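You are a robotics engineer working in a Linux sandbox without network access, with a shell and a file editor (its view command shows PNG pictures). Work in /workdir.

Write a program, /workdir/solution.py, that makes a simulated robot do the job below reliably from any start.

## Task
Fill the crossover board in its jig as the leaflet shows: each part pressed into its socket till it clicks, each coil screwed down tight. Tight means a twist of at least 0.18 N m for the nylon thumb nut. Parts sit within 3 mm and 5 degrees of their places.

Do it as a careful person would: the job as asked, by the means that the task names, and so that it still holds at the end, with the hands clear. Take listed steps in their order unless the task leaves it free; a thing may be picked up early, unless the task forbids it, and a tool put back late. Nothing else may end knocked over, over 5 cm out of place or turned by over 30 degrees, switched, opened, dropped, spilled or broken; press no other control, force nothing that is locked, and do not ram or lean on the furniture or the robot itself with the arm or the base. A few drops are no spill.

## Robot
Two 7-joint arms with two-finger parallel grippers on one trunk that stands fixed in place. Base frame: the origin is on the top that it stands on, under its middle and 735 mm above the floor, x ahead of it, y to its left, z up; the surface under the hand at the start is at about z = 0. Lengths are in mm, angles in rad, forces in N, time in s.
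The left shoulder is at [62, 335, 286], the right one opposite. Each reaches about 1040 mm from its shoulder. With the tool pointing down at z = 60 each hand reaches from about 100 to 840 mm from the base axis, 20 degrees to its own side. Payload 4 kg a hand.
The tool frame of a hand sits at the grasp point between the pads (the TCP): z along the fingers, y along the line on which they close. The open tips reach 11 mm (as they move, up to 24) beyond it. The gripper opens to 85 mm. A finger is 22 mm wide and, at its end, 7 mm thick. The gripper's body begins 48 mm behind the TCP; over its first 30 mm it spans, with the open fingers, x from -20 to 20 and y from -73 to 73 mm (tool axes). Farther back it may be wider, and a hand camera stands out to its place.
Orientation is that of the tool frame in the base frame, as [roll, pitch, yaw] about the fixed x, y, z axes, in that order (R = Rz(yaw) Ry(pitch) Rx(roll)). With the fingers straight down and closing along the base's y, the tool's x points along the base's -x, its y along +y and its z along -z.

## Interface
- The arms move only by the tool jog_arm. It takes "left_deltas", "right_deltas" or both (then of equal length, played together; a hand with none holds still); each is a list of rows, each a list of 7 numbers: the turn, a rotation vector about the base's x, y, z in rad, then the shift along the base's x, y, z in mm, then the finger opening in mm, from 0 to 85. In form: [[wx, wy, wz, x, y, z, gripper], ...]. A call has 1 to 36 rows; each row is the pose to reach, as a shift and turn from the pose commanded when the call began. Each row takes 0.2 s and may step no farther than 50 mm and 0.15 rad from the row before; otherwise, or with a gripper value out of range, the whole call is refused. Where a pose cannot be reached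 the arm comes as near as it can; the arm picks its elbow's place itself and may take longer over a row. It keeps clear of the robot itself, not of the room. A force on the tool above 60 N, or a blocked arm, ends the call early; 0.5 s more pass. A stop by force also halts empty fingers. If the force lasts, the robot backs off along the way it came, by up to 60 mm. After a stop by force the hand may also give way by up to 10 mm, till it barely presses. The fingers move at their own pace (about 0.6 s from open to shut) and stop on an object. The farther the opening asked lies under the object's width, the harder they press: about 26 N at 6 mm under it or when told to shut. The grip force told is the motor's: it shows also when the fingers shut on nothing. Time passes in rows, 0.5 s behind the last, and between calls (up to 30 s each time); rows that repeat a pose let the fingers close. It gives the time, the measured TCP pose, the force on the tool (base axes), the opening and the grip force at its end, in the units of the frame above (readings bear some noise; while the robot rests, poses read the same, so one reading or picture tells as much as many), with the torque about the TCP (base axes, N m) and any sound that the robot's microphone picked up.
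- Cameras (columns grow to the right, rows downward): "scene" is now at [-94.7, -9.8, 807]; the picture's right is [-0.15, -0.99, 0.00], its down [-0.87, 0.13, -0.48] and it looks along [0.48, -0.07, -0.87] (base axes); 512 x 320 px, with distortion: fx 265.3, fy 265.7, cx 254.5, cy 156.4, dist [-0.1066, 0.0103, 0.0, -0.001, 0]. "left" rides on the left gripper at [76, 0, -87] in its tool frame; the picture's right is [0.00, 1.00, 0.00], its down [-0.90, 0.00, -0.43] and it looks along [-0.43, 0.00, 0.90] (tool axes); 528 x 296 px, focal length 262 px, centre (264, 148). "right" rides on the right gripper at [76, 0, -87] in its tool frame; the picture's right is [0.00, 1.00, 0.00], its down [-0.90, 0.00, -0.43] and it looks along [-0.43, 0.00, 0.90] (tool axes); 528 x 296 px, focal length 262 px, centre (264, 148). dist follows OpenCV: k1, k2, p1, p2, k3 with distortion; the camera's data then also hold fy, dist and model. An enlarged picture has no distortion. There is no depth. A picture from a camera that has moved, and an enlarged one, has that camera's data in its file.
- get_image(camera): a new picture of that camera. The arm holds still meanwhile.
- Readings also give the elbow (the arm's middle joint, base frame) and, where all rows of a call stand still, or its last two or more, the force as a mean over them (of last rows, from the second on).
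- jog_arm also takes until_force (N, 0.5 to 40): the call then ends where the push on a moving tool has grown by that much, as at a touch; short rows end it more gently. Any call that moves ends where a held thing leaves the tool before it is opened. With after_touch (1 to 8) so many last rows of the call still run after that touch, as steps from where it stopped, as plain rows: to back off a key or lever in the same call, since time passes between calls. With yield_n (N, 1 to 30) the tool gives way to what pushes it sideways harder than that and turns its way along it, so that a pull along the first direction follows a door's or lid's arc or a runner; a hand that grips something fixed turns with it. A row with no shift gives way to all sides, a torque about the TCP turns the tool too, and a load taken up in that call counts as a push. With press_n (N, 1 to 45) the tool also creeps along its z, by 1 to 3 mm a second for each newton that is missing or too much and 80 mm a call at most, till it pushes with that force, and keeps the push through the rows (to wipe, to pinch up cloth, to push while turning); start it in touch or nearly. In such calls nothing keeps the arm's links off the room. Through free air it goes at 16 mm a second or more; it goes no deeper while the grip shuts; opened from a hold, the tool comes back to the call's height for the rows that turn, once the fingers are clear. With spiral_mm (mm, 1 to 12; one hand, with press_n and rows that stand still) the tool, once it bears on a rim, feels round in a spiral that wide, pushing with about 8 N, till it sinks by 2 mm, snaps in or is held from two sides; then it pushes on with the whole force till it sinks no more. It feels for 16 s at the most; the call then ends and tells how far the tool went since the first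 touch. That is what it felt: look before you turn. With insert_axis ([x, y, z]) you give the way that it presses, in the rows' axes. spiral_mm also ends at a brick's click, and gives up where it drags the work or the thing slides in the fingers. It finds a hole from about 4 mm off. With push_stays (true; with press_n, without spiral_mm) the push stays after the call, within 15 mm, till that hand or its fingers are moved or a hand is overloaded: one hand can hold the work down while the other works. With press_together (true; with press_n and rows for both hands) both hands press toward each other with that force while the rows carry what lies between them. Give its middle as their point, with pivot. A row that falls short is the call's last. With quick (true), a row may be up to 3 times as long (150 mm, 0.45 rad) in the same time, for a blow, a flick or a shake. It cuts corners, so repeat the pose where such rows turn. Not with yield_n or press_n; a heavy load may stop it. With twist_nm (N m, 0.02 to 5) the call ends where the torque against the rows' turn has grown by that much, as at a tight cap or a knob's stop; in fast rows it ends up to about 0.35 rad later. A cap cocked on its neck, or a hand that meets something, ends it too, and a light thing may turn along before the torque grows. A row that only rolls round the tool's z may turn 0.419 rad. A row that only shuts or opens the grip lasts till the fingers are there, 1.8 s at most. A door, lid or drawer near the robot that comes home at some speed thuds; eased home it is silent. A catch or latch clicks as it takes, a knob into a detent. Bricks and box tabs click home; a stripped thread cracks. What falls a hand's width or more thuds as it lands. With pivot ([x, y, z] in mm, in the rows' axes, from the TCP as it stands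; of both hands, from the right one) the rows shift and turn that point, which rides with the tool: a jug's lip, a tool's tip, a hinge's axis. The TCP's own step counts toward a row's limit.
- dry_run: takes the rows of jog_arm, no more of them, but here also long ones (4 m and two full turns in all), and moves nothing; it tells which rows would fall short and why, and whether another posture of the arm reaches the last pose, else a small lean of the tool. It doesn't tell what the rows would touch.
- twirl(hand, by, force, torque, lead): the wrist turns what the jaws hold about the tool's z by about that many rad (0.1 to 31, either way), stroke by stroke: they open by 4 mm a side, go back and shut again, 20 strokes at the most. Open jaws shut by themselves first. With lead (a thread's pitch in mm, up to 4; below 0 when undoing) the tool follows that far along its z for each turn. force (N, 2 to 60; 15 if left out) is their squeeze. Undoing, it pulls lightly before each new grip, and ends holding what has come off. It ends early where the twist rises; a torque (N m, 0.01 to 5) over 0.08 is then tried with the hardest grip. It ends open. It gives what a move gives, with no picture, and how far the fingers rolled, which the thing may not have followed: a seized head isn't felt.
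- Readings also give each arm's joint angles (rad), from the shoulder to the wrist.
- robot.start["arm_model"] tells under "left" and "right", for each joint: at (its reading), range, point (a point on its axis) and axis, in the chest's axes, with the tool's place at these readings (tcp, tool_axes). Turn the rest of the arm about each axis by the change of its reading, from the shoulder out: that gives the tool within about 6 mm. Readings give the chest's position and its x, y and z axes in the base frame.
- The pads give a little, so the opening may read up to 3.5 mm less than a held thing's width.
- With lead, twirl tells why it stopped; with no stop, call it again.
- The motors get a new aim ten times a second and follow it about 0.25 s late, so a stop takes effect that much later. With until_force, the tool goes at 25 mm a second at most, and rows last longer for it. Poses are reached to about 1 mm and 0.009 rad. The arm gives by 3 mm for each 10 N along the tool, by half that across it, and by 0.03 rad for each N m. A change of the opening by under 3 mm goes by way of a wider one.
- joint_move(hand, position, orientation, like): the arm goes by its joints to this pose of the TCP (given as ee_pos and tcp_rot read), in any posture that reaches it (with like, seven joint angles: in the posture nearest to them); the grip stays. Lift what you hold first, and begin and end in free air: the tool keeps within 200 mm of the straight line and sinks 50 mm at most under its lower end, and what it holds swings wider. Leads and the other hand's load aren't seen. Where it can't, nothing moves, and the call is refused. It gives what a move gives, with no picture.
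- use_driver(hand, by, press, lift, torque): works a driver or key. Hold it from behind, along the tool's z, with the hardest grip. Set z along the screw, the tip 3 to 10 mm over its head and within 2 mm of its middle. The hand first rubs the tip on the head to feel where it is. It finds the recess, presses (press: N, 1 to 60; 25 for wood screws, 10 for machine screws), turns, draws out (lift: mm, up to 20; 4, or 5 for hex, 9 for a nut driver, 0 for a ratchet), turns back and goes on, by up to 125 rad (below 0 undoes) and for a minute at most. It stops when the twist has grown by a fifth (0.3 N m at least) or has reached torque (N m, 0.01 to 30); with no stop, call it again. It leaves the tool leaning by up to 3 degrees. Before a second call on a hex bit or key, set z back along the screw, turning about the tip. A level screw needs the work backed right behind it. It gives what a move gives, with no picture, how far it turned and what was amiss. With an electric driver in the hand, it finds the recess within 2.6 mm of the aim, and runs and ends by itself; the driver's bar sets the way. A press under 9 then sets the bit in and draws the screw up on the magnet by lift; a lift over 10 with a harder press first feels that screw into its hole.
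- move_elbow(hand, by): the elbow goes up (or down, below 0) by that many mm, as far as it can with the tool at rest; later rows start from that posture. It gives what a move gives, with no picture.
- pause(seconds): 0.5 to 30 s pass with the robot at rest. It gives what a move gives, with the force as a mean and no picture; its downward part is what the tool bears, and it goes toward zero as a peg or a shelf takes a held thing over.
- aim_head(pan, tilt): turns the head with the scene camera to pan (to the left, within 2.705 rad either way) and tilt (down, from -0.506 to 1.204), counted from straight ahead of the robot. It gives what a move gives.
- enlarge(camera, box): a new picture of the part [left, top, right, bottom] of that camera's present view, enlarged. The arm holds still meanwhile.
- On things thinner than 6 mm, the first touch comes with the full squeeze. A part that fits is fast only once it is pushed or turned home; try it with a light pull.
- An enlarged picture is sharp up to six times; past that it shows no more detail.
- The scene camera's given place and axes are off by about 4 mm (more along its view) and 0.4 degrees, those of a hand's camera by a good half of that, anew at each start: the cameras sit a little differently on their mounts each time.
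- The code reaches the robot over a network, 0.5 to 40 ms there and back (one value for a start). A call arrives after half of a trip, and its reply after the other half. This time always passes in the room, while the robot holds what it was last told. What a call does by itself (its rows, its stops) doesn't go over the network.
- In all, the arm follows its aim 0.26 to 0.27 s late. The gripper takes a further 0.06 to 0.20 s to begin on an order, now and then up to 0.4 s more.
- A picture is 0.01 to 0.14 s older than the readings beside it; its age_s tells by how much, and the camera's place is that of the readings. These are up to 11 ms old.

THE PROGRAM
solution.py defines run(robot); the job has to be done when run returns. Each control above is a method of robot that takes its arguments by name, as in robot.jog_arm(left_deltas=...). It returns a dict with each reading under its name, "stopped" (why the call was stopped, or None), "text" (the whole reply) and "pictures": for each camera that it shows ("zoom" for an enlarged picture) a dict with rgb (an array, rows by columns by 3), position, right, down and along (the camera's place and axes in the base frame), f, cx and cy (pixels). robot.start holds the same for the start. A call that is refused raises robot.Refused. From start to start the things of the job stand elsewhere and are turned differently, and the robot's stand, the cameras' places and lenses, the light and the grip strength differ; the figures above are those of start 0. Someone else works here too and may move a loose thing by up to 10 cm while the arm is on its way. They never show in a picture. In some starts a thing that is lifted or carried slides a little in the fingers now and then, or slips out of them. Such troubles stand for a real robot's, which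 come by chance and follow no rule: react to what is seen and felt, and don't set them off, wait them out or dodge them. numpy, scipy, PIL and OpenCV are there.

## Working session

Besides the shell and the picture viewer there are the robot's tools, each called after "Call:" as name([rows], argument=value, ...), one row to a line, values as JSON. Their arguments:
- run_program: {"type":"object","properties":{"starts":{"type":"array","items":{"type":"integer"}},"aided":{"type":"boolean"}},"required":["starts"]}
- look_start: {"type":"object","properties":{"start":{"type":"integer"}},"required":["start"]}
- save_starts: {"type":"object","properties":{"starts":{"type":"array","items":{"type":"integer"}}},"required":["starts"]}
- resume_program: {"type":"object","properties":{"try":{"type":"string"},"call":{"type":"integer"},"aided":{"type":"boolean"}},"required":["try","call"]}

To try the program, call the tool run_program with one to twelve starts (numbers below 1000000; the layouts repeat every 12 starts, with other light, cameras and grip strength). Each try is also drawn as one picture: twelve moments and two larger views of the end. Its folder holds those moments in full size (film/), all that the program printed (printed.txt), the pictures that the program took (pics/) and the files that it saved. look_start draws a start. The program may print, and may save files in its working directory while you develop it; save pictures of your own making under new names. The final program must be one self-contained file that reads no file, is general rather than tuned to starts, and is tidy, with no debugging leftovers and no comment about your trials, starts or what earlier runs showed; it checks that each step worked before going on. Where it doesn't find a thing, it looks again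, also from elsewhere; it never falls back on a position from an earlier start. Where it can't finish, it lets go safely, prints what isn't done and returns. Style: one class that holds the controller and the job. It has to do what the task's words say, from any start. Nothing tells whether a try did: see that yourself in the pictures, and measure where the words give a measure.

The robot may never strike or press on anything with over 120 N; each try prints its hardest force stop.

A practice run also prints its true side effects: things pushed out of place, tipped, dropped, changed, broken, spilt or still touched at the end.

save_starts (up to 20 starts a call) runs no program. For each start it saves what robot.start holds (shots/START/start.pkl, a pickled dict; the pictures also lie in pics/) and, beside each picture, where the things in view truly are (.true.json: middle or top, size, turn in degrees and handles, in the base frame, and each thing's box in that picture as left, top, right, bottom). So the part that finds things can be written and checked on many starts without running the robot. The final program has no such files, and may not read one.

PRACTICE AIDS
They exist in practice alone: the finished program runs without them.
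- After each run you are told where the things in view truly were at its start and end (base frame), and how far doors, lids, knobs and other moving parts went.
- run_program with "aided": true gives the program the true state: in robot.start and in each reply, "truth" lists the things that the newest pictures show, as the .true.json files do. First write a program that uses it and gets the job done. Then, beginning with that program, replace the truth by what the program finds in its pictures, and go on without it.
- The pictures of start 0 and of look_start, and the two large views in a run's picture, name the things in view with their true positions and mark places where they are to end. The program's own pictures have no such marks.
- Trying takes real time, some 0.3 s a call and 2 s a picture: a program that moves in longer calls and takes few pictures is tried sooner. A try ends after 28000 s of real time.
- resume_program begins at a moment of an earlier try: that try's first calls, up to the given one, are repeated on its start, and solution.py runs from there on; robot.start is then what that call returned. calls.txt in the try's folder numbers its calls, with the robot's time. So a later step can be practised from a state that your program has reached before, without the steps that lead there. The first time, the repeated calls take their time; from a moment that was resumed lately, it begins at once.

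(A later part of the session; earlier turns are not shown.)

View /workdir/my/a.png

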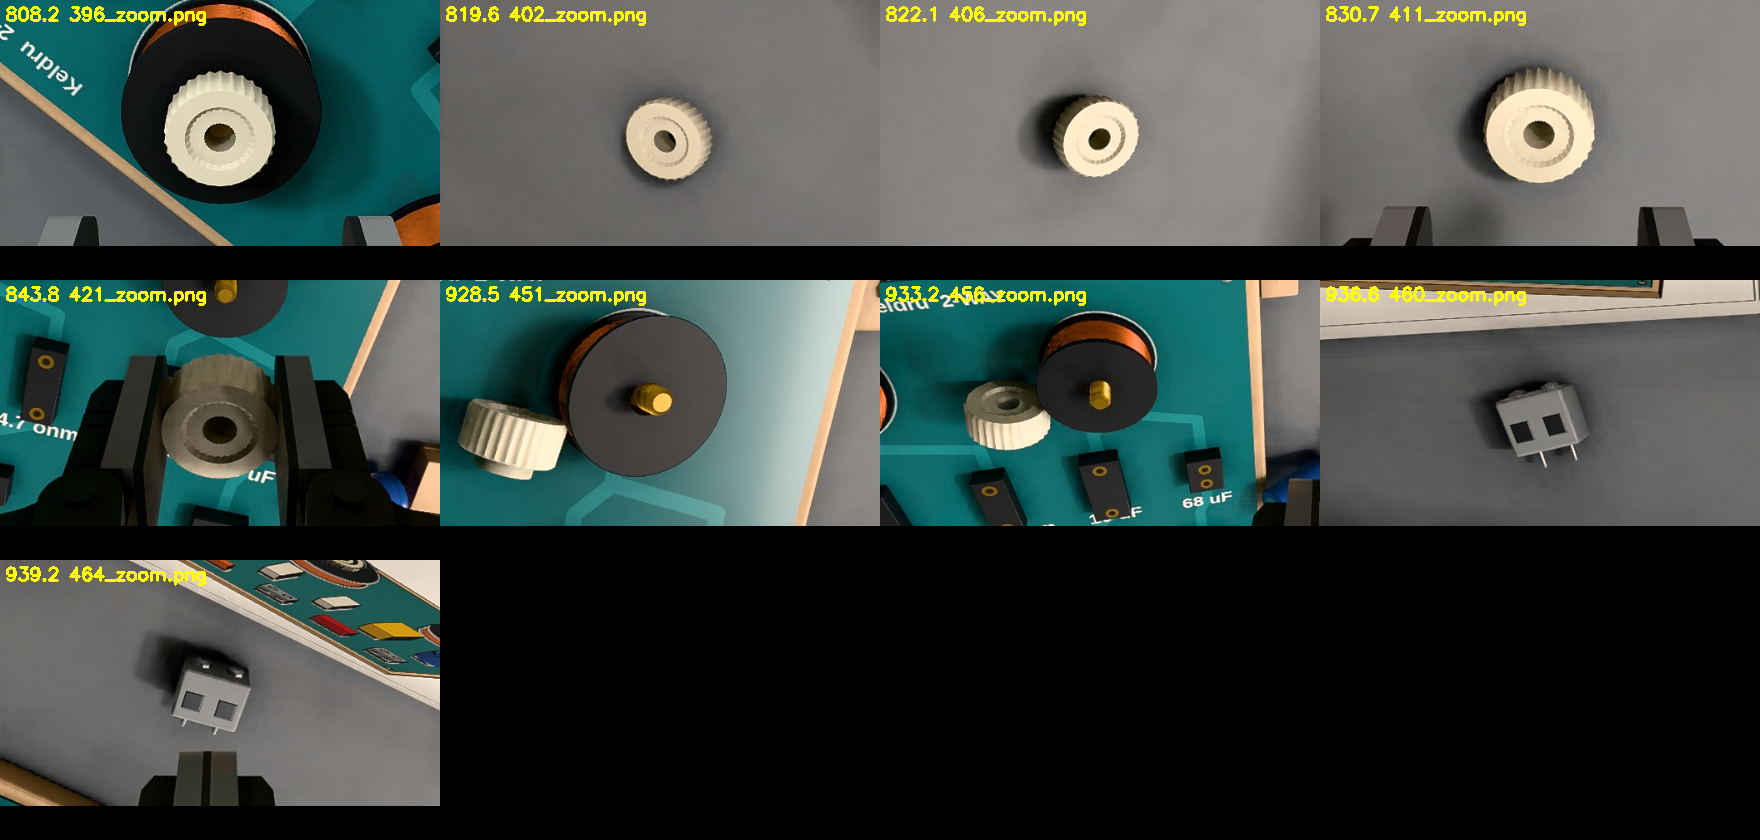

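View /workdir/runs/027_start84/film.png

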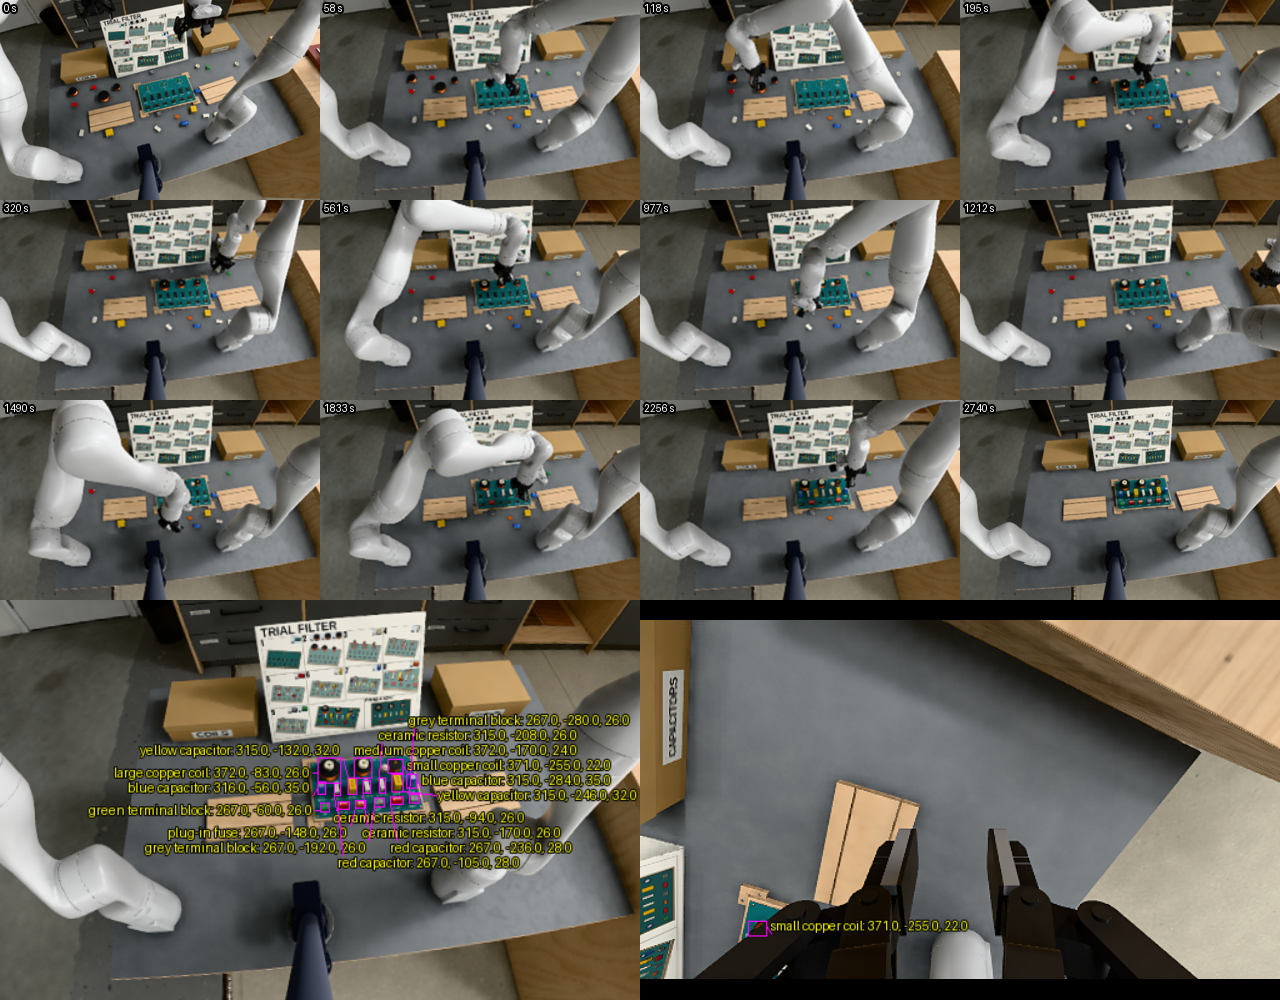

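```bash
cd /workdir; ls; wc -l src/*.py; cmp solution.py final_v1.py && echo same; cat src/56_work.py
```

```text
ba.py
ba2.py
dev.py
dims.py
e1.py
e2.py
e3.py
e4.py
e5.py
e6.py
e90.py
e91.py
e92.py
ed1.py
ed2.py
ed3.py
ed4.py
ed5.py
ed6.py
ev.py
final_v1.py
kin.py
lg.sh
log.txt
my
off.py
pics
runs
sh.py
sheet.py
shots
solution.py
src
src_ctx7
src_ctx8
src_ctx9
start0
sub.py
sv.py
t.py
t10.py
t11.py
t12.py
t13.py
t14.py
t15.py
t16.py
t17.py
t18.py
t19.py
t2.py
t20.py
t21.py
t22.py
t23.py
t24.py
t25.py
t26.py
t27.py
t28.py
t29.py
t3.py
t30.py
t31.py
t32.py
t33.py
t34.py
t35.py
t36.py
t37.py
t38.py
t39.py
t4.py
t40.py
t41.py
t42.py
t43.py
t44.py
t45.py
t46.py
t47.py
t48.py
t5.py
t50.py
t51.py
t52.py
t53.py
t54.py
t6.py
t7.py
t8.py
t9.py
x1.py
x2.py
x3.py
    87 src/00_head.py
   182 src/10_geometry.py
    97 src/15_arm.py
   238 src/20_fit.py
   149 src/25_colour.py
   130 src/27_scene.py
   131 src/28_parts.py
   155 src/30_plan.py
   277 src/50_robot.py
   154 src/52_find.py
   134 src/54_plan.py
   272 src/56_work.py
   111 src/58_job.py
  2117 total
same

    # ------------------------------------------------------------ picking up and putting down

    def close_on(self, hand, least, width):
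        """Close the fingers, and make sure that what they hold is between these two widths."""
        self.set_grip(hand, least - SQUEEZE)
        if not least - 4.5 < self.now[hand + "_opening"] < width + 2.5:
            raise RuntimeError(f"the {hand} hand closed to {self.opening(hand)} mm on a width of {width:.0f} mm")

    def let_go(self, hand, play=8):
        """Open the fingers and draw them back."""
        self.load[hand] = None
        self.set_grip(hand, self.opening(hand) + play)
        self.slide(hand, backed(self.tool(hand), APPROACH), 20)

    def come_in(self, hand, goal):
        """Move the open fingers in along their own axis, and make sure that they meet nothing."""
        for by, step in ((34, 12), (16, 4), (5, 3), (0, 2), (0, 1), (0, 1), (0, 1)):
            met = self.slide(hand, backed(goal, by), step, until_force=4 if by < 30 else 8)["stopped"]
            distance = gap(self.tool(hand), goal)[0]
            if met or distance < 1.1:
                break
        if distance > (2 if met else 3):
            raise RuntimeError(f"the {hand} hand met something {distance:.0f} mm before its grip")

    def pick_up(self, thing, grip):
        hand, name, T = grip.hand, thing.name, thing.T
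        self.park(other(hand))
        self.grip[hand] = grip.opening
        self.failed_grips.append(T @ grip.T)
        self.travel(hand, backed(T @ grip.T, APPROACH))
        view = self.close_up(hand, thing.place, 4 * KINDS[name].half.max() + 50)
        view.blinds += self.obstacles(thing)
        fit, expected = (judge(name, [view], P) for P in (lying_fit(name, [view], T, (1.2, 0.9, 0.6, 0.4)), T))
        thing.name, thing.failures = None, thing.failures + 1
        self.leads.append(thing.place)
        if fit.seen > 8 and expected.quality < 0.3 and (fit.quality < 0.2 or gap(fit.T, T)[0] > 1.5):
            raise RuntimeError(f"the {name} isn't where it was")
        self.come_in(hand, T @ grip.T)
        self.close_on(hand, grip.least, grip.width)
        held = inverse(grip.T)
        held[[0, 2], 3] = (inverse(self.tool(hand)) @ T)[[0, 2], 3]
        self.load[hand] = Record(name=name, T=held, width=grip.width, failures=thing.failures)
        self.forget(thing)
        self.leads.pop()
        if self.slide(hand, shifted(self.tool(hand), grip.lift), 5, until_force=12)["stopped"]:
            raise RuntimeError(f"the {name} caught on something")
        self.failed_grips.pop()

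    def set_aside(self, hand):
        """Put the load down on a free spot of the bench."""
        load, (T, part) = self.load[hand], self.parking_place(hand)
        self.park(other(hand))
        self.travel(hand, shifted(T, 40 * Z))
        self.jog(hand, shifted(T, np.outer(np.r_[36:10:-4, 10:-3:-1.5], Z)), until_force=4)
        self.things.append(Record(name=None, colour=KINDS[load.name].colour, place=part[:3, 3], strength=2, failures=load.failures))
        self.let_go(hand, 16)

    def put_down_here(self, hand):
        """The last resort: lower the load straight down till it rests on something, and let go."""
        self.slide(hand, shifted(self.tool(hand), -self.tool(hand)[2, 3] * Z), 10, until_force=4)
        self.let_go(hand, 16)

    # ------------------------------------------------------------ from hand to hand

    def view_of_load(self, camera, hand):
        return self.close_up(camera, self.load_pose(hand)[:3, 3], 3 * KINDS[self.load[hand].name].half.max() + 55)

    def measure_load(self, hand, views):
        """Find how the load sits in the fingers."""
        load, tool = self.load[hand], self.tool(hand)
        fit = measure_held(load.name, views, tool, tool @ load.T)
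        if fit.quality < 0.2:
            raise RuntimeError(f"the {load.name} can't be made out in the {hand} hand")
        load.T = inverse(tool) @ fit.T

    def inspect_load(self, hand, stations):
        """Measure the load with the other hand's camera from these poses, and with the hand's own."""
        views = []
        for T in stations:
            self.slide(other(hand), T)
            views.append(self.view_of_load(other(hand), hand))
        views.append(self.view_of_load(hand, hand))
        self.measure_load(hand, views)
        self.load[hand].seen_at = self.load_in_own_view(hand, views[-1])

    def load_in_own_view(self, hand, view):
        """The load's pose in the tool frame as the hand's own camera alone puts it."""
        load, tool = self.load[hand], self.tool(hand)
        T = tool @ load.T
        prior = T, stiffness_of(tool[:3, :3], (2, 0.1, 2), (0.3, 5, 0.3))
        fits = [judge(load.name, [view], fine_fit(load.name, [view], T, prior, reaches))
                for reaches in ((0.6, 0.4, 0.3), (3, 2, 1.2, 0.6, 0.4, 0.3))]
        return inverse(tool) @ rather(*fits).T

    def present(self, giver, target):
        """Hold the load out to the other hand, and measure it. Gives that hand's grip on it, as a tool pose and a width."""
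        taker, load = other(giver), self.load[giver]
        for _ in range(3):
            grip = self.present_grip(giver)
            plan = self.handover_plan(giver, load.name, grip, takeovers(load.name, grip.T, grip.width, 1.0, 5.5), target, 0.7)
            if not plan:
                break
            self.park(taker)
            self.travel(giver, plan.T @ grip.T)
            self.grip[taker] = round(plan.taker.width + 8)
            self.travel(taker, plan.T @ backed(plan.taker.T, APPROACH))
            self.measure_load(giver, [self.view_of_load(camera, giver) for camera in HANDS])
            solids = self.obstacles() + limb_solids(forward(self.arms[giver], self.joints(giver))[0])
            for option in takeovers(load.name, inverse(load.T), load.width, 1.2, 4.5):
                T = self.load_pose(giver) @ option.T
                if gap(T, self.tool(taker))[1] < 0.6 and self.is_free(taker, backed(T, [0, APPROACH]), solids, self.grip[taker], 5):
                    return T, option.width
        raise RuntimeError(f"the {load.name} can't be handed over")

    def hand_over(self, giver, target):
        """Pass the load to the other hand, which takes it by its top end. Gives the poses for inspecting it."""
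        taker, load, (goal, width) = other(giver), self.load[giver], self.present(giver, target)
        self.slide(taker, backed(goal, APPROACH))
        self.come_in(taker, goal)
        self.close_on(taker, width, width)
        held = inverse(goal) @ self.load_pose(giver)
        held[[0, 2], 3] = (inverse(self.tool(taker)) @ self.load_pose(giver))[[0, 2], 3]
        self.load[taker] = Record(name=load.name, T=held, width=width, failures=load.failures)
        stations = inspection_poses(self.tool(giver))
        self.let_go(giver, 9 + load.width - self.opening(giver))
        return self.tool(taker), stations

    # ------------------------------------------------------------ mounting

    def come_over(self, hand, name, grip, target):
        """Go to above the pose at which a grip has a part at its target. Gives that seating."""
        seat = self.seating(hand, name, grip, target, 0)
        if not seat:
            raise RuntimeError(f"the {hand} hand can't get at the {name}'s place")
        self.park(other(hand))
        self.travel(hand, shifted(seat.T, 45 * Z))
        return seat

    def hover(self, hand, target):
        """Carry the load to above its place. Gives the pose that it is to get."""
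        return self.come_over(hand, self.load[hand].name, self.present_grip(hand), target).part

    def lower(self, hand, part, rim, inside):
        """Lower the load till it touches. It meets the rim at one height, and is inside below the other. Gives what was heard."""
        goal = part @ inverse(self.load[hand].T)
        self.settle(hand, shifted(goal, (rim + 4) * Z), 0.3)
        heights = np.r_[np.arange(rim + 3, rim - 7, -1), np.arange(rim - 8, -3, -2)]
        heard = self.jog(hand, shifted(goal, np.outer(heights, Z)), until_force=4)["text"]
        if self.height_over(hand, part) > inside:
            heard += self.press(hand, 10, spiral_mm=3)
        if self.height_over(hand, part) > inside:
            raise RuntimeError(f"the {self.load[hand].name} doesn't find its way in")
        return heard

    def press(self, hand, force, **options):
        return self.jog(hand, [self.tool(hand)] * 3, press_n=force, insert_axis=[0, 0, -1], **options)["text"]

    def height_over(self, hand, part):
        return self.load_pose(hand)[2, 3] - part[2, 3]

    def put_on_stud(self, name, target, rim, inside):
        """Fetch a coil or a nut and lower it onto its stud. Gives the hand that holds it there."""
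        hand = self.fetch(name, target)
        self.last_stud, gripped = target, self.load[hand].T
        part = self.hover(hand, target)
        self.measure_load(hand, [self.view_of_load(hand, hand)])
        if gap(gripped, self.load[hand].T)[0] > 2.5:
            raise RuntimeError(f"the {name} has slid in the fingers")
        self.lower(hand, part, rim, inside)
        return hand

    def left_on_stud(self, name, target):
        """Look whether a step that broke off has left the part on its stud. Gives the hand that looked, and the part's height."""
        if self.last_stud is not target:
            return None, np.inf
        hand = self.looking_hand(target[:3, 3], 200, 22)
        self.park(other(hand))
        self.travel(hand, self.viewpoint(hand, target[:3, 3], 200, 22).T)
        return hand, self.stands_out(hand, name, target)

    def mount_coil(self, name, target):
        hand, height = self.left_on_stud(name, target)
        if height > 2.5:
            hand = self.put_on_stud(name, target, 2 * KINDS[name].half[2] + STUD_EXCESS, 8)
            self.let_go(hand)
        return hand, target

    def mount_nut(self, name, target):
        if not any(np.linalg.norm((coil.T - target)[:2, 3]) < 5 for coil in self.mounted):
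            raise LookupError("a thumb nut's coil isn't on its stud")
        width, height = 2 * KINDS[name].half[0], self.left_on_stud(name, target)[1]
        grip = Record(T=pose((tip_reach(width) - 3) * Z, axes(-Z, X)), width=width)
        if np.isinf(height):
            hand, height = self.put_on_stud(name, target, STUD_EXCESS, (STUD_EXCESS + THREAD_LENGTH) / 2), THREAD_LENGTH
            self.load[hand] = None
        else:
            hand = min(HANDS, key=lambda hand: np.linalg.norm(self.arms[hand].shoulder - target[:3, 3]))
            self.grip[hand] = round(width + 8)
            self.come_in(hand, shifted(self.come_over(hand, name, grip, target).T, height * Z))
        self.screw_down(hand, (target @ grip.T)[:3, 3], width, height)
        self.let_go(hand, 2)
        return hand, target

    def screw_down(self, hand, end, width, height):
        """Turn a nut down in wide strokes till it is near its seat, and twirl it tight. end is the tool's place then."""
        middle = pose(end, axes(-Z, end - self.arms[hand].shoulder))

        def take_aim(height):
            angle = spin_of(middle[:3, :3].T @ self.tool(hand)[:3, :3])[2]
            self.set_grip(hand, width + 8)
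            self.settle(hand, middle @ pose(-height * Z, turn(2, angle)))
            return angle

        angle = take_aim(height)
        while height > 1.9:
            back, on = np.linspace(angle, -STROKE / 2, 16), np.r_[np.linspace(-STROKE / 2, STROKE / 2, 12), STROKE / 2]
            heights = height - np.r_[0 * back, on - on[0]] / (2 * np.pi)
            openings = [self.grip[hand]] * len(back) + [round(width - SQUEEZE)] * (len(on) - 1) + [self.grip[hand]]
            if self.jog(hand, middle @ pose(np.outer(-heights, Z), turn(2, np.r_[back, on])), openings, twist_nm=0.15)["stopped"]:
                break
            angle, height = on[-1], heights[-1]
        for torque in NUT_TORQUES:
            take_aim(1.5)
            report = self.call("twirl", hand=hand, by=10, lead=1.0, force=45, torque=torque)["text"]
            self.grip[hand] = self.opening(hand)
            if "rose to the torque" in report:
                return
            if "nothing" in report:
                break
        raise RuntimeError("the thumb nut doesn't get tight")

    def plug_in(self, name, target):
        giver = self.fetch(name, target)
        hand, (show, stations) = other(giver), self.hand_over(giver, target)
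        for k in range(3):
            if k:
                self.travel(hand, show)
                self.travel(giver, stations[0])
            self.inspect_load(hand, stations)
            part = self.hover(hand, target)
            if not self.has_slid(hand):
                break
        heard = self.lower(hand, part, PIN_LENGTH + 1, PIN_LENGTH + 0.4)
        for force, options in ((16, {}), (16, dict(spiral_mm=3)), (30, {})):
            heard += self.press(hand, force, **options)
            if "snap" in heard or "click" in heard:
                self.press(hand, 16)
                self.let_go(hand)
                return hand, part
        raise RuntimeError(f"the {name} doesn't click in")

    def has_slid(self, hand):
        """Whether the load's edges have moved in the picture of the hand's own camera since it was measured."""
        load, view = self.load[hand], self.view_of_load(hand, hand)
        before, now = (outline(load.name, self.tool(hand) @ T, view, view.blinds)
                       for T in (load.seen_at, self.load_in_own_view(hand, view)))
        shifts = (now.pixels - before.pixels)[before.weight > 0, 1] / pixels_per_mm(view, self.load_pose(hand)[:3, 3])
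        return len(shifts) > 0 and (abs(shifts.mean()) > 0.7 or np.abs(shifts).max() > 1.5)

    def stands_out(self, hand, name, part):
        """How far a mounted part stands above its place, as the hand's camera sees it; infinite if it isn't there."""
        views = [self.close_up(hand, part[:3, 3], 4 * KINDS[name].half.max() + 50)]
        prior, starts = stiffness_of(np.eye(3), (0.2, 0.2, 5), (1, 1, 1)), shifted(part, np.outer([0, 2, 4, 6], Z))
        for last in (False, True):
            views[-1].blinds += [s for thing in self.mounted if thing.T is not part for s in part_solids(thing.name, thing.T)[:1]]
            fits = [judge(name, views, fine_fit(name, views, T, (T, prior), (1.2, 0.9, 0.6, 0.4))) for T in starts]
            fit = rather(fits[0], best_of(fits))
            height = fit.T[2, 3] - part[2, 3] if fit.quality > 0.15 else np.inf
            if height < 1.5 or last:
                return height
            views.append(self.look(hand, part[:3, 3], 200, 40, 135, views))
```

```bash
cd /workdir; cat src/58_job.py
```

```text
    # ------------------------------------------------------------ the job

    def find(self, name, target):
        """A measured part of this name, with all round it and its target measured too. One on the board comes first."""
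        for search in (self.survey, lambda: self.survey(everywhere=True), None):
            while True:
                known = [thing for thing in self.things if thing.name == name]
                thing = min(known, key=lambda thing: thing.failures - 4 * self.on_board(thing.place), default=None)
                near = self.things_round(thing) + self.things_near(target[:3, 3], 40) if thing else []
                alike = [spot for spot in self.things if name in names_for(spot.colour) and (not thing or self.on_board(spot.place))]
                if spots := [spot for spot in near + alike if not spot.name]:
                    self.examine(max(spots, key=lambda spot: spot.strength + (spot.colour == KINDS[name].colour)))
                elif thing:
                    return thing
                else:
                    break
            if search:
                search()
        raise LookupError(f"no {name} is to be found")

    def fetch(self, name, target):
        """Pick up a part by a grip from which it gets to its target. Gives the hand that has it."""
        for _ in range(6):
            thing = self.find(name, target)
            if self.move_one_of([stray for stray in self.things_near(target[:3, 3], 40) if stray is not thing]):
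                continue
            if grips := [grip for hand in HANDS if (grip := self.grip_to_finish(hand, thing, target))]:
                grip = min(grips, key=lambda grip: grip.cost)
                self.pick_up(thing, grip)
                return grip.hand
            if not self.move_one_of(self.things_round(thing)):
                thing.name, thing.failures = None, thing.failures + 1
                break
        raise RuntimeError(f"there is no room to grip the {name}")

    def move_one_of(self, things):
        """Move the first of these parts that can be gripped to a free spot. Tells whether there was one."""
        for source, thing in product((grips_on, rough_grips_on), things):
            if grip := self.grip_to_move(thing, source):
                self.pick_up(thing, grip)
                self.set_aside(grip.hand)
                return True
        return False

    def install(self, name, target):
        """Mount a part, and make sure that it sits in its place."""
        mount = self.plug_in if KINDS[name].pitch else self.mount_nut if name == "thumb nut" else self.mount_coil
        hand, part = mount(name, target)
        self.mounted.append(measured_part(name, part))
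        height = self.stands_out(hand, name, part)
        if np.isinf(height):
            self.miss(self.mounted.pop().place)
            raise RuntimeError(f"the {name} isn't in its place")
        for thing in self.things_near(part[:3, 3], 10):
            self.forget(thing)
        if height > 2.5:
            raise LookupError(f"the {name} stands {height:.0f} mm too high")

    def recover(self):
        """Draw the hands back, put down what they hold, and look where something went missing."""
        for hand in sorted(HANDS, key=lambda hand: bool(self.load[hand])):
            T, load = self.tool(hand), self.load[hand]
            if not load and self.now[hand + "_opening"] > self.grip[hand] + 2.5:
                self.set_grip(hand, self.opening(hand) + 8)
            if self.room(hand, T, self.obstacles() + self.arm_with_load(other(hand)), load=load) < 12:
                self.slide(hand, shifted(T, 45 * Z) if load else backed(T, APPROACH), 5, until_force=15)
        for hand in HANDS:
            if self.load[hand]:
                self.set_aside(hand)
        while self.leads:
            self.scan(self.leads.pop())

    def attempt(self, action, *arguments, tries=8):
        """Whether an action works in one of several tries."""
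        for _ in range(tries):
            try:
                self.recover()
                action(*arguments)
                return True
            except (RuntimeError, ValueError, IndexError, cv2.error) as trouble:
                print(f"Trouble at {self.now['time']:.0f} s: {trouble}.")
            except LookupError as lack:
                print(f"Giving up a step: {lack}.")
                break
        return False

    def steps(self):
        """The parts in the leaflet's order, each with its pose in the board's frame."""
        return ([(name, pose((x, y, KINDS[name].half[2] - SOCKET_HEIGHT))) for name, x, y in STUDS]
                + [("thumb nut", pose((x, y, 2 * KINDS[name].half[2]))) for name, x, y in STUDS]
                + [(name, pose((x, y, KINDS[name].half[2]), turn(2, angle * DEG))) for name, x, y, angle in SOCKETS])

    def run(self):
        undone = self.steps()
        if self.attempt(self.find_the_board, tries=3) and self.attempt(self.survey, tries=3):
            self.to_do, undone = [(name, self.board @ T) for name, T in undone], []
            for step in self.steps():
                if not self.attempt(self.install, *self.to_do[0]):
                    undone.append(step)
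                self.to_do.pop(0)
        for hand in HANDS:
            if not self.attempt(self.park, hand, tries=2) and self.load[hand]:
                with suppress(RuntimeError):
                    self.put_down_here(hand)
        for name, T in undone:
            print(f"Not done: the {name} at {T[:2, 3].round()} on the board.")


def run(robot):
    Job(robot).run()
```

```bash
cd /workdir; cat src/52_find.py; cat src/50_robot.py
```

```text
    # ------------------------------------------------------------ finding things

    def scene_plan(self, middle):
        """The bench to both sides of this y as the head sees it, with the arms swung aside."""
        for hand in HANDS:
            self.park(hand)
        self.call("aim_head", pan=float(middle / 1700), tilt=1.1)
        tiles = [self.picture("scene", (x, y, x + 184, y + 115)) for y in (102, 35, 170) for x in (164, 0, 328)]
        return plan_view(tiles, (-120, 780), (middle - 650, middle + 650), 10)

    def note_standing(self, plan):
        """Note the leaflet, the racks and the cartons."""
        covered = silhouette(plan, plan.blinds + board_solids(self.board))
        if self.leaflet is None:
            self.leaflet = find_leaflet(plan, covered)
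        plan.blinds += leaflet_solids(self.leaflet)
        for found in find_wooden(plan, covered | silhouette(plan, plan.blinds)):
            same = [old for old in self.fixtures if gap(old.T, found.T)[0] < 100]
            if self.on_bench(found.T[:3, 3])[0] and all(found.score > old.score for old in same):
                self.fixtures = [old for old in self.fixtures if not any(old is s for s in same)] + [found]

    def on_bench(self, places):
        local = np.abs(placed(inverse(self.board), np.reshape(places, (-1, 3))))
        return (local[:, 1] < BENCH_HALF_WIDTH - 15) & (local[:, 0] < 375)

    def on_board(self, place):
        return distance_to(board_solids(self.board)[:1], place * [1, 1, 0]) < 8

    def things_near(self, place, radius):
        """The loose parts and spots round a place, the nearest first."""
        distances = [np.linalg.norm((thing.place - place)[:2]) for thing in self.things]
        return [self.things[k] for k in np.argsort(distances) if distances[k] < radius]

    def things_round(self, thing):
        """A thing and what may hinder a grip on it; the circle widens when grips on it keep failing."""
        return self.things_near(thing.place, 65 + 40 * np.clip(thing.failures - 1, 0, 2))

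    def in_the_open(self, places, margin=0.0):
        """Whether places lie on the bench and not under the leaflet, in a carton or in the robot."""
        solids = self.trunk + [s for thing in self.fixtures if thing.name == "carton" for s in part_solids(thing.name, thing.T)]
        if self.leaflet is not None:
            solids.append(block(*np.stack([LEAFLET.min(0), LEAFLET.max(0)], 1), self.leaflet))
        return self.on_bench(places) & (distance_to(solids, np.reshape(places, (-1, 3))) > margin)

    def note_spots(self, plan, places):
        """Note the spots that may be loose parts. Tells at which of these places one would have been seen."""
        solids = plan.blinds + board_solids(self.board)[1 if self.part_fell else 0:] + leaflet_solids(self.leaflet)
        for thing in self.fixtures + self.mounted:
            may_bear_one = thing.name == "rack" or self.part_fell and "coil" in thing.name
            solids += [] if may_bear_one else part_solids(thing.name, thing.T)
        covered = cv2.dilate(silhouette(plan, solids).astype(np.uint8), np.ones((5, 5))) > 0
        for spot in spots_in(plan, covered):
            same = [thing for thing in self.things + self.mounted if set(names_for(thing.colour)) & set(names_for(spot.colour))
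                    and np.linalg.norm((thing.place - spot.place)[:2]) < (26 if spot.colour == "coil" else 17)]
            for thing in same:
                thing.strength = max(thing.strength, spot.strength)
            if not same and self.in_the_open(spot.place)[0]:
                self.things.append(spot)
        seen = cv2.erode((plan.seen & ~covered).astype(np.uint8), np.ones((15, 15)), borderValue=0)
        return sample(seen, project(plan, places)[None])[0] > 0

    def find_the_board(self):
        """Find the board, and learn from its rings how the cameras sit."""
        for side in (-170, 300, -600):
            plan = self.scene_plan(side)
            self.board = find_board(plan)
            if self.board is not None:
                break
        else:
            raise RuntimeError("the board isn't in sight")
        self.note_standing(plan)
        middle = placed(self.board, [(-20, 0, 0)])[0]
        views = {"scene": [self.close_up("scene", middle, 380)]}
        for hand in HANDS:
            self.park(other(hand))
            views[hand] = []
            for _ in range(3):
                views[hand].append(self.look(hand, middle, 240, 27, 290, views[hand], twist=75))
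        sightings = [(camera, view, find_rings(view, self.board)) for camera in views for view in views[camera]]
        if any(sum(np.isfinite(rings[:, 0]).sum() > 7 for camera, _, rings in sightings if camera == hand) < 2 for hand in HANDS):
            raise RuntimeError("the sockets aren't in sight")
        self.board, corrections = calibrate(sightings, self.board)
        self.mounts = {camera: mount @ corrections[camera] for camera, mount in self.mounts.items()}
        self.leaflet, self.fixtures = None, []

    def survey(self, everywhere=False):
        """Look over the bench with the head, and with the hands where the head doesn't see, or everywhere."""
        places = placed(self.board, [(x, y, 10 - SOCKET_LEVEL) for x in range(-330, 210, 15) for y in range(-540, 541, 15)])
        plan = self.scene_plan(self.board[1, 3])
        self.note_standing(plan)
        places = places[self.in_the_open(places, 25) & (distance_to(board_solids(self.board), places) > 25)]
        unseen = places[~self.note_spots(plan, places) | everywhere]
        for _ in range(12 if everywhere else 3):
            near = np.linalg.norm(unseen[:, None] - unseen, axis=-1) < 150
            if not len(unseen) or near.sum(1).max() < 45:
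                break
            cluster = near[near.sum(1).argmax()]
            seen = self.scan(unseen[cluster].mean(0), unseen)
            unseen = unseen[~seen & ~cluster] if seen[cluster].mean() < 0.5 else unseen[~seen]

    def scan(self, point, places=np.zeros((1, 3)), distance=390):
        """Look for things round a point with a hand's camera. Tells which of these places it saw."""
        hand = self.looking_hand(point, distance, 0)
        if not hand:
            return np.zeros(len(places), bool)
        self.park(other(hand))
        self.travel(hand, self.viewpoint(hand, point, distance, 0).T)
        tiles = [self.picture(hand, (x, y, x + 300, y + 168)) for y in (0, 128) for x in (0, 228)]
        plan = plan_view(tiles, *((middle - 0.8 * distance, middle + 0.8 * distance) for middle in point[:2]), 10)
        self.note_standing(plan)
        return self.note_spots(plan, places)

    def looking_hand(self, point, distance, slant, without=None):
        """The empty hand that has the easiest view of a point, or None."""
        viewpoints = [self.viewpoint(hand, point, distance, slant, without=without) for hand in HANDS if not self.load[hand]]
        return min(viewpoints, key=lambda viewpoint: viewpoint.cost).hand if viewpoints else None

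    def forget(self, thing):
        self.things = [kept for kept in self.things if kept is not thing]

    def levels_at(self, place):
        """The heights of the surfaces on which a part near this place may lie."""
        tops = [(part_solids(rack.name, rack.T)[0], 2 * rack.T[2, 3]) for rack in self.fixtures if rack.name == "rack"]
        tops += [(board_solids(self.board)[0], level) for level in (SOCKET_LEVEL - SOCKET_HEIGHT, SOCKET_LEVEL)]
        tops += [(part_solids(coil.name, coil.T)[0], coil.T[2, 3] + KINDS[coil.name].half[2])
                 for coil in self.mounted if "coil" in coil.name]
        depths = [(-distance_to([solid(s.T, s.half + 99 * Z)], place), level) for s, level in tops]
        return [0] * all(depth < 15 for depth, _ in depths) + [level for depth, level in depths if depth > -5]

    def examine(self, spot):
        """Look at a spot from two sides, and from two more if in doubt. It becomes a measured part, or is forgotten."""
        hand, views = self.looking_hand(spot.place, 200, 22, spot), []
        spot.strength -= 1
        if not hand or spot.strength < -2:
            return self.forget(spot)
        self.park(other(hand))
        taken = [part_solids(thing.name, thing.T)[0] for thing in self.things + self.mounted if thing.name]
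        for slant, least in ((22, 0.38), (35, 0.3)):
            for _ in range(2):
                views.append(self.look(hand, spot.place, 200, slant, 175 if spot.colour == "coil" else 135, views, spot))
                views[-1].blinds += self.standing_solids()
            fits = identify(views, spot, self.levels_at(spot.place), taken)
            sound = [fit for fit in fits if fit.quality > least and fit.score > 42]
            if len(sound) == len(fits):
                break
        self.forget(spot)
        for fit in sound:
            colour = KINDS[fit.name].colour
            for thing in self.things:
                explained = thing.colour in ("white", "grey", colour) or colour == "coil"
                if not thing.name and explained and distance_to(part_solids(fit.name, fit.T), thing.place) < 2:
                    self.forget(thing)
            self.things.append(measured_part(fit.name, fit.T, spot.failures))


# ---------------------------------------------------------------- the controller and the job

class Job:
    """Drives the robot through the job. A step that fails raises RuntimeError and is tried anew."""

    def __init__(self, robot):
        self.robot, self.now = robot, robot.start
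        self.arms = {hand: arm_of(robot.start["arm_model"][hand], robot.start["chest position"]) for hand in HANDS}
        self.grip = dict.fromkeys(HANDS, 85)
        self.load = dict.fromkeys(HANDS)
        self.mounts = {"left": HAND_CAMERA, "right": HAND_CAMERA, "scene": np.eye(4)}
        self.board = self.leaflet = self.head = self.last_stud = None
        self.trunk = trunk_solids(self.arms.values())
        self.fixtures, self.things, self.mounted, self.leads, self.failed_grips, self.to_do = [], [], [], [], [], []
        self.part_fell = self.has_moved = False
        self.chance = np.random.default_rng(0)

    # ------------------------------------------------------------ readings

    def call(self, control, **arguments):
        try:
            reply = getattr(self.robot, control)(**arguments)
        except self.robot.Refused as refusal:
            raise RuntimeError(f"{control} was refused: {refusal}") from None
        if "left_ee_pos" in reply:
            self.now = reply
        self.has_moved = control not in ("pause", "enlarge")
        for hand, load in self.load.items():
            let_slip = hand + "_deltas" in arguments and "left the tool" in (reply.get("stopped") or "")
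            if load and (let_slip or self.now[hand + "_opening"] < self.grip[hand] + 2.5):
                self.miss(self.load_pose(hand)[:3, 3])
                self.load[hand] = None
                raise RuntimeError(f"the {load.name} slipped out of the {hand} hand")
        return reply

    def miss(self, place):
        """Note that a part has fallen down here, to be looked for."""
        self.leads.append(place * [1, 1, 0])
        self.part_fell = True

    def tool(self, hand):
        return pose(self.now[hand + "_ee_pos"], Rotation.from_euler("xyz", self.now[hand + "_tcp_rot"]).as_matrix())

    def joints(self, hand):
        return np.array(self.now[hand + "_joint angles"])

    def opening(self, hand):
        return min(85, max(0, round(self.now[hand + "_opening"])))

    def load_pose(self, hand):
        return self.tool(hand) @ self.load[hand].T

    def present_grip(self, hand):
        return Record(T=inverse(self.load[hand].T), width=self.load[hand].width)

    # ------------------------------------------------------------ what is in the way

    def arm_solids(self, hand):
        return limb_solids(forward(self.arms[hand], self.joints(hand))[0]) + moved(self.tool(hand), hand_solids(self.opening(hand)))

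    def arm_with_load(self, hand):
        return self.arm_solids(hand) + (part_solids(self.load[hand].name, self.load_pose(hand)) if self.load[hand] else [])

    def standing_solids(self):
        """The trunk, the board as filled so far, what stands round it, and the desk to the right of the bench."""
        solids = self.trunk + [s for thing in self.fixtures + self.mounted for s in part_solids(thing.name, thing.T)]
        if self.board is not None:
            solids += board_solids(self.board) + [block((-600, 600), (-BENCH_HALF_WIDTH - 30, -1200), (-20, 200), self.board)]
        return solids + leaflet_solids(self.leaflet)

    def obstacles(self, without=None):
        solids = self.standing_solids()
        for thing in self.things:
            if thing is not without:
                radius = 32 if thing.colour == "coil" else 21
                solids += part_solids(thing.name, thing.T) if thing.name else [solid(pose(thing.place), (radius, radius, 12), True)]
        return solids

    def rooms(self, hand, poses, solids, opening=None, load=None):
        """The room for the hand at each of these poses: of its fingers and load, and of all behind them less a margin."""
        fingers, body = hand_skin(self.grip[hand] if opening is None else opening)
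        if load:
            fingers = np.vstack([fingers] + [skin(s, 9) for s in part_solids(load.name, load.T)])
        return np.minimum(clearance(solids, placed(poses, fingers), floor=-3).min(-1),
                          clearance(solids, placed(poses, body), 26).min(-1) - 6)

    def room(self, hand, poses, solids, opening=None, load=None):
        return self.rooms(hand, poses, solids, opening, load).min()

    def limb_room(self, hand, q, solids):
        places = forward(self.arms[hand], q)[0]
        others = [s for s in solids if np.linalg.norm(s.T[:2, 3] - self.arms[hand].base[:2]) > 1]
        return clearance(others, limb_points(places), 100).min(-1) - LIMB_RADIUS

    def is_free(self, hand, poses, solids, opening, margin):
        """Whether the hand reaches these poses, with this much room and with its arm clear."""
        q, strain = posture(self.arms[hand], poses)
        return (np.isfinite(strain).all() and self.room(hand, poses, solids, opening) > margin
                and self.limb_room(hand, q, solids).min() > 10)

    # ------------------------------------------------------------ moving

    def rows(self, hand, path, openings=None):
        T = self.tool(hand)
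        turns = spin_of(path[:, :3, :3] @ T[:3, :3].T)
        for before, vector in zip(turns, turns[1:]):
            if np.linalg.norm(vector - before) > np.pi:
                vector -= 2 * np.pi * unit(vector)
        return np.c_[turns, path[:, :3, 3] - T[:3, 3], openings or [self.grip[hand]] * len(path)].tolist()

    def jog(self, hand, path, openings=None, **options):
        """Run through up to 36 poses. Unless the options ask for a stop, one is a failure."""
        reply = self.call("jog_arm", **{hand + "_deltas": self.rows(hand, np.asarray(path), openings)}, **options)
        if "left the tool" in (reply["stopped"] or ""):
            return self.jog(hand, path, openings, **options)
        if reply["stopped"] and not options:
            raise RuntimeError(f"the {hand} hand was stopped: {reply['stopped']}")
        return reply

    def slide(self, hand, T, step=40.0, **options):
        return self.jog(hand, straight(self.tool(hand), T, step)[:36], **options)

    def settle(self, hand, T, within=0.45):
        """Go straight to a pose nearby and correct what is amiss."""
        for _ in range(4):
            self.jog(hand, [*straight(self.tool(hand), T, 20), T])
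            distance, angle = gap(self.tool(hand), T)
            if distance < within and angle < within / 50:
                return
        if distance > 2 + within:
            raise RuntimeError(f"the {hand} hand doesn't reach its pose")

    def set_grip(self, hand, opening):
        self.grip[hand] = int(np.clip(round(opening), 0, 85))
        return self.jog(hand, [self.tool(hand)])

    def falls_short(self, hand, path):
        return f"{hand} hand would fall short" in self.call("dry_run", **{hand + "_deltas": self.rows(hand, path)})

    def raise_elbow(self, hand):
        arm = self.arms[hand]
        q, strain = posture(arm, self.tool(hand))
        sag = forward(arm, q)[0][3, 2] - forward(arm, self.joints(hand))[0][3, 2]
        if np.isfinite(strain) and sag > 14:
            self.call("move_elbow", hand=hand, by=float(sag))

    def route(self, hand, stations):
        """Joint angles and tool poses, a row apart, on the way by the joints through these poses."""
        arm, start = self.arms[hand], self.tool(hand)
        goals, strain = posture(arm, np.array(stations))
        if not np.isfinite(strain).all():
            return None
        here, strain = posture(arm, start)
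        here = here if np.isfinite(strain) and abs(here[6] - self.joints(hand)[6]) < 2 else self.joints(hand)
        q = np.vstack([np.linspace(a, b, 600) for a, b in zip([here, *goals], goals)])
        T = forward(arm, q)[1]
        effort = np.maximum(np.linalg.norm(np.diff(T[:, :3, 3], axis=0), axis=1) / 40,
                            np.linalg.norm(spin_of(T[1:, :3, :3] @ np.swapaxes(T[:-1, :3, :3], 1, 2)), axis=1) / 0.12).cumsum()
        picks = np.searchsorted(effort, np.linspace(0, effort[-1], int(effort[-1]) + 2)[1:-1])
        return np.vstack([q[picks], goals[-1:]]), np.concatenate([T[picks], stations[-1][None]])

    def detours(self, hand, ends):
        """Lists of stations between two poses: first the plain ways, then ways by chance points near both ends."""
        for height, hub in DETOURS:
            up, over = ([shifted(T, (height - T[2, 3]) * Z)] if height > T[2, 3] + 5 else [] for T in ends)
            yield up + ([self.outward(hand, *hub)] if hub else []) + over
        for _ in range(400):
            yield list(shifted(ends, self.chance.uniform((-1, -1, 0), 1, (2, 3)) * self.chance.uniform(60, 260, (2, 1))))

    def leeways(self, hand, q, poses, solids):
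        """At each pose: the room of the hand, the room of the arm, and the hand's height over parts that may lie unseen."""
        overhead = self.rooms(hand, shifted(poses, -30 * Z), [], load=self.load[hand])
        return np.c_[self.rooms(hand, poses, solids, load=self.load[hand]), self.limb_room(hand, q, solids) + 8, np.maximum(overhead, 4)]

    def travel(self, hand, goal):
        """Go to a pose through free air, over what is in the way. Only near a tight end may the way be as tight."""
        ends, solids = np.array([self.tool(hand), goal]), self.obstacles() + self.arm_with_load(other(hand))
        at_ends = self.leeways(hand, posture(self.arms[hand], ends)[0], ends, solids)

        def least_room(q, poses):
            away = np.maximum(np.linalg.norm(poses[:, None, :3, 3] - ends[:, :3, 3], axis=-1, keepdims=True) - 60, 0)
            leeways = self.leeways(hand, q, poses, solids)
            return leeways[leeways < (at_ends + 0.2 * away).min(1) - 0.5].min(initial=np.inf)

        room, way = -np.inf, None
        for k, stations in enumerate(self.detours(hand, ends)):
            if (route := self.route(hand, stations + [goal])) and (found := least_room(*route)) > room:
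                room, way = found, route
            if room >= (14 if k < 8 else 6 if k < 200 else 3):
                break
        if room < min(3, at_ends.min() - 3):
            raise RuntimeError(f"the {hand} hand finds no free way")
        self.follow(hand, *way)

    def follow(self, hand, q, path):
        while len(path):
            count = min(len(path), 36)
            while count and self.falls_short(hand, path[:count]):
                count //= 2
            if count:
                self.jog(hand, path[:count])
            else:
                count = min(len(path), 6)
                T = path[count - 1]
                self.call("joint_move", hand=hand, position=T[:3, 3].tolist(), like=q[count - 1].tolist(),
                          orientation=Rotation.from_matrix(T[:3, :3]).as_euler("xyz").tolist())
            self.raise_elbow(hand)
            q, path = q[count:], path[count:]

    def outward(self, hand, bearing, reach, height):
        """The pose with the tool down at a bearing from the shoulder, counted toward the hand's own side."""
        R = turn(2, bearing * DEG * (1 if hand == "left" else -1))
        return pose(self.arms[hand].base * [1, 1, 0] + R @ [reach, 0, height], R @ axes(-Z, X))

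    def rest_pose(self, hand):
        return self.outward(hand, 66, 400, 300)

    def resting_solids(self, hand):
        q, _ = posture(self.arms[hand], self.rest_pose(hand))
        return limb_solids(forward(self.arms[hand], q)[0]) + moved(self.rest_pose(hand), hand_solids(85))

    def park(self, hand):
        if gap(self.tool(hand), self.rest_pose(hand))[0] > 20:
            self.travel(hand, self.rest_pose(hand))

    # ------------------------------------------------------------ pictures

    def picture(self, camera, box):
        """An enlarged picture. It is a little older than the readings, so the arms first come to rest."""
        if self.has_moved:
            self.call("pause", seconds=0.5)
        shot = self.call("enlarge", camera=camera, box=[int(round(edge)) for edge in box])["pictures"]["zoom"]
        if camera == "scene":
            given = self.head = pose(shot["position"], axes(shot["along"], shot["right"]))
            blinds = self.trunk + self.arm_solids("left") + self.arm_solids("right")
        else:
            given = self.tool(camera)
            blinds = moved(given, finger_solids(self.opening(camera))) + self.arm_solids(other(camera)) + self.trunk
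        return new_view(shot["rgb"], shot["f"], (shot["cx"], shot["cy"]), given @ self.mounts[camera], blinds)

    def close_up(self, camera, point, span):
        """An enlarged picture that shows about this many mm from left to right round a point."""
        shot = self.robot.start["pictures"][camera]
        T = self.tool(camera) @ self.mounts[camera] if camera in HANDS else self.head
        whole, size = new_view(None, shot["f"], (shot["cx"], shot["cy"]), T), np.array(shot["rgb"].shape[1::-1])
        half = size / 2 * np.clip(span * pixels_per_mm(whole, point) / size[0], 1 / 6, 1)
        middle = np.clip(project(whole, point), half, size - half)
        return self.picture(camera, [*(middle - half), *(middle + half)])

    def viewpoint(self, hand, point, distance, slant, views=(), without=None, twist=0):
        """An easy, free pose from which the hand's camera sees a point at about this slant, and not as these views do."""
        mount, solids = self.mounts[hand], self.obstacles(without) + self.resting_solids(other(hand))
        R = np.repeat(LOOKING_DOWN, len(SIGHT_LINES), axis=0)
        sight = (R @ mount[:3, :3] @ np.tile(SIGHT_LINES, (len(LOOKING_DOWN), 1))[..., None])[..., 0]
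        eyes = point - distance * sight
        poses = pose(eyes - R @ mount[:3, 3], R)
        q, cost = posture(self.arms[hand], poses)
        cost += 3 * np.abs(np.arccos(-sight[:, 2]) - slant * DEG) + 0.5 * np.abs(q - self.joints(hand)).max(1) + 2 * (1 + R[:, 2, 2])
        for view in views:
            cost += 5 * np.maximum(40 * DEG - np.arccos(np.clip(sight @ unit(point - view.T[:3, 3]), -1, 1)), 0)
            cost += 4 * np.maximum(twist * DEG - np.arccos(np.clip(R[:, :, 1] @ view.T[:3, 0], -1, 1)), 0)
        halo = np.broadcast_to(point + 12 * np.array([X, -X, Y, -Y, 0 * X]) + 6 * Z, (len(eyes), 5, 3))
        screens = [s for s in solids if 0 < distance_to([s], point) < distance]
        cost += hidden(screens, halo, eyes[:, None]) @ [0.7, 0.7, 0.7, 0.7, 4] + np.linalg.norm(point - self.arms[hand].shoulder) / 250
        for k in np.argsort(cost)[:min(400, np.isfinite(cost).sum())]:
            if self.room(hand, poses[k], solids) > 16 and self.limb_room(hand, q[k], solids) > 20:
                return Record(hand=hand, T=poses[k], cost=cost[k])
        return Record(hand=None, T=None, cost=np.inf)

    def look(self, hand, point, distance, slant, span, views=(), without=None, twist=0):
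        viewpoint = self.viewpoint(hand, point, distance, slant, views, without, twist)
        if viewpoint.T is None:
            raise RuntimeError(f"the {hand} camera has no view of {np.round(point)}")
        self.travel(hand, viewpoint.T)
        return self.close_up(hand, point, span)
```

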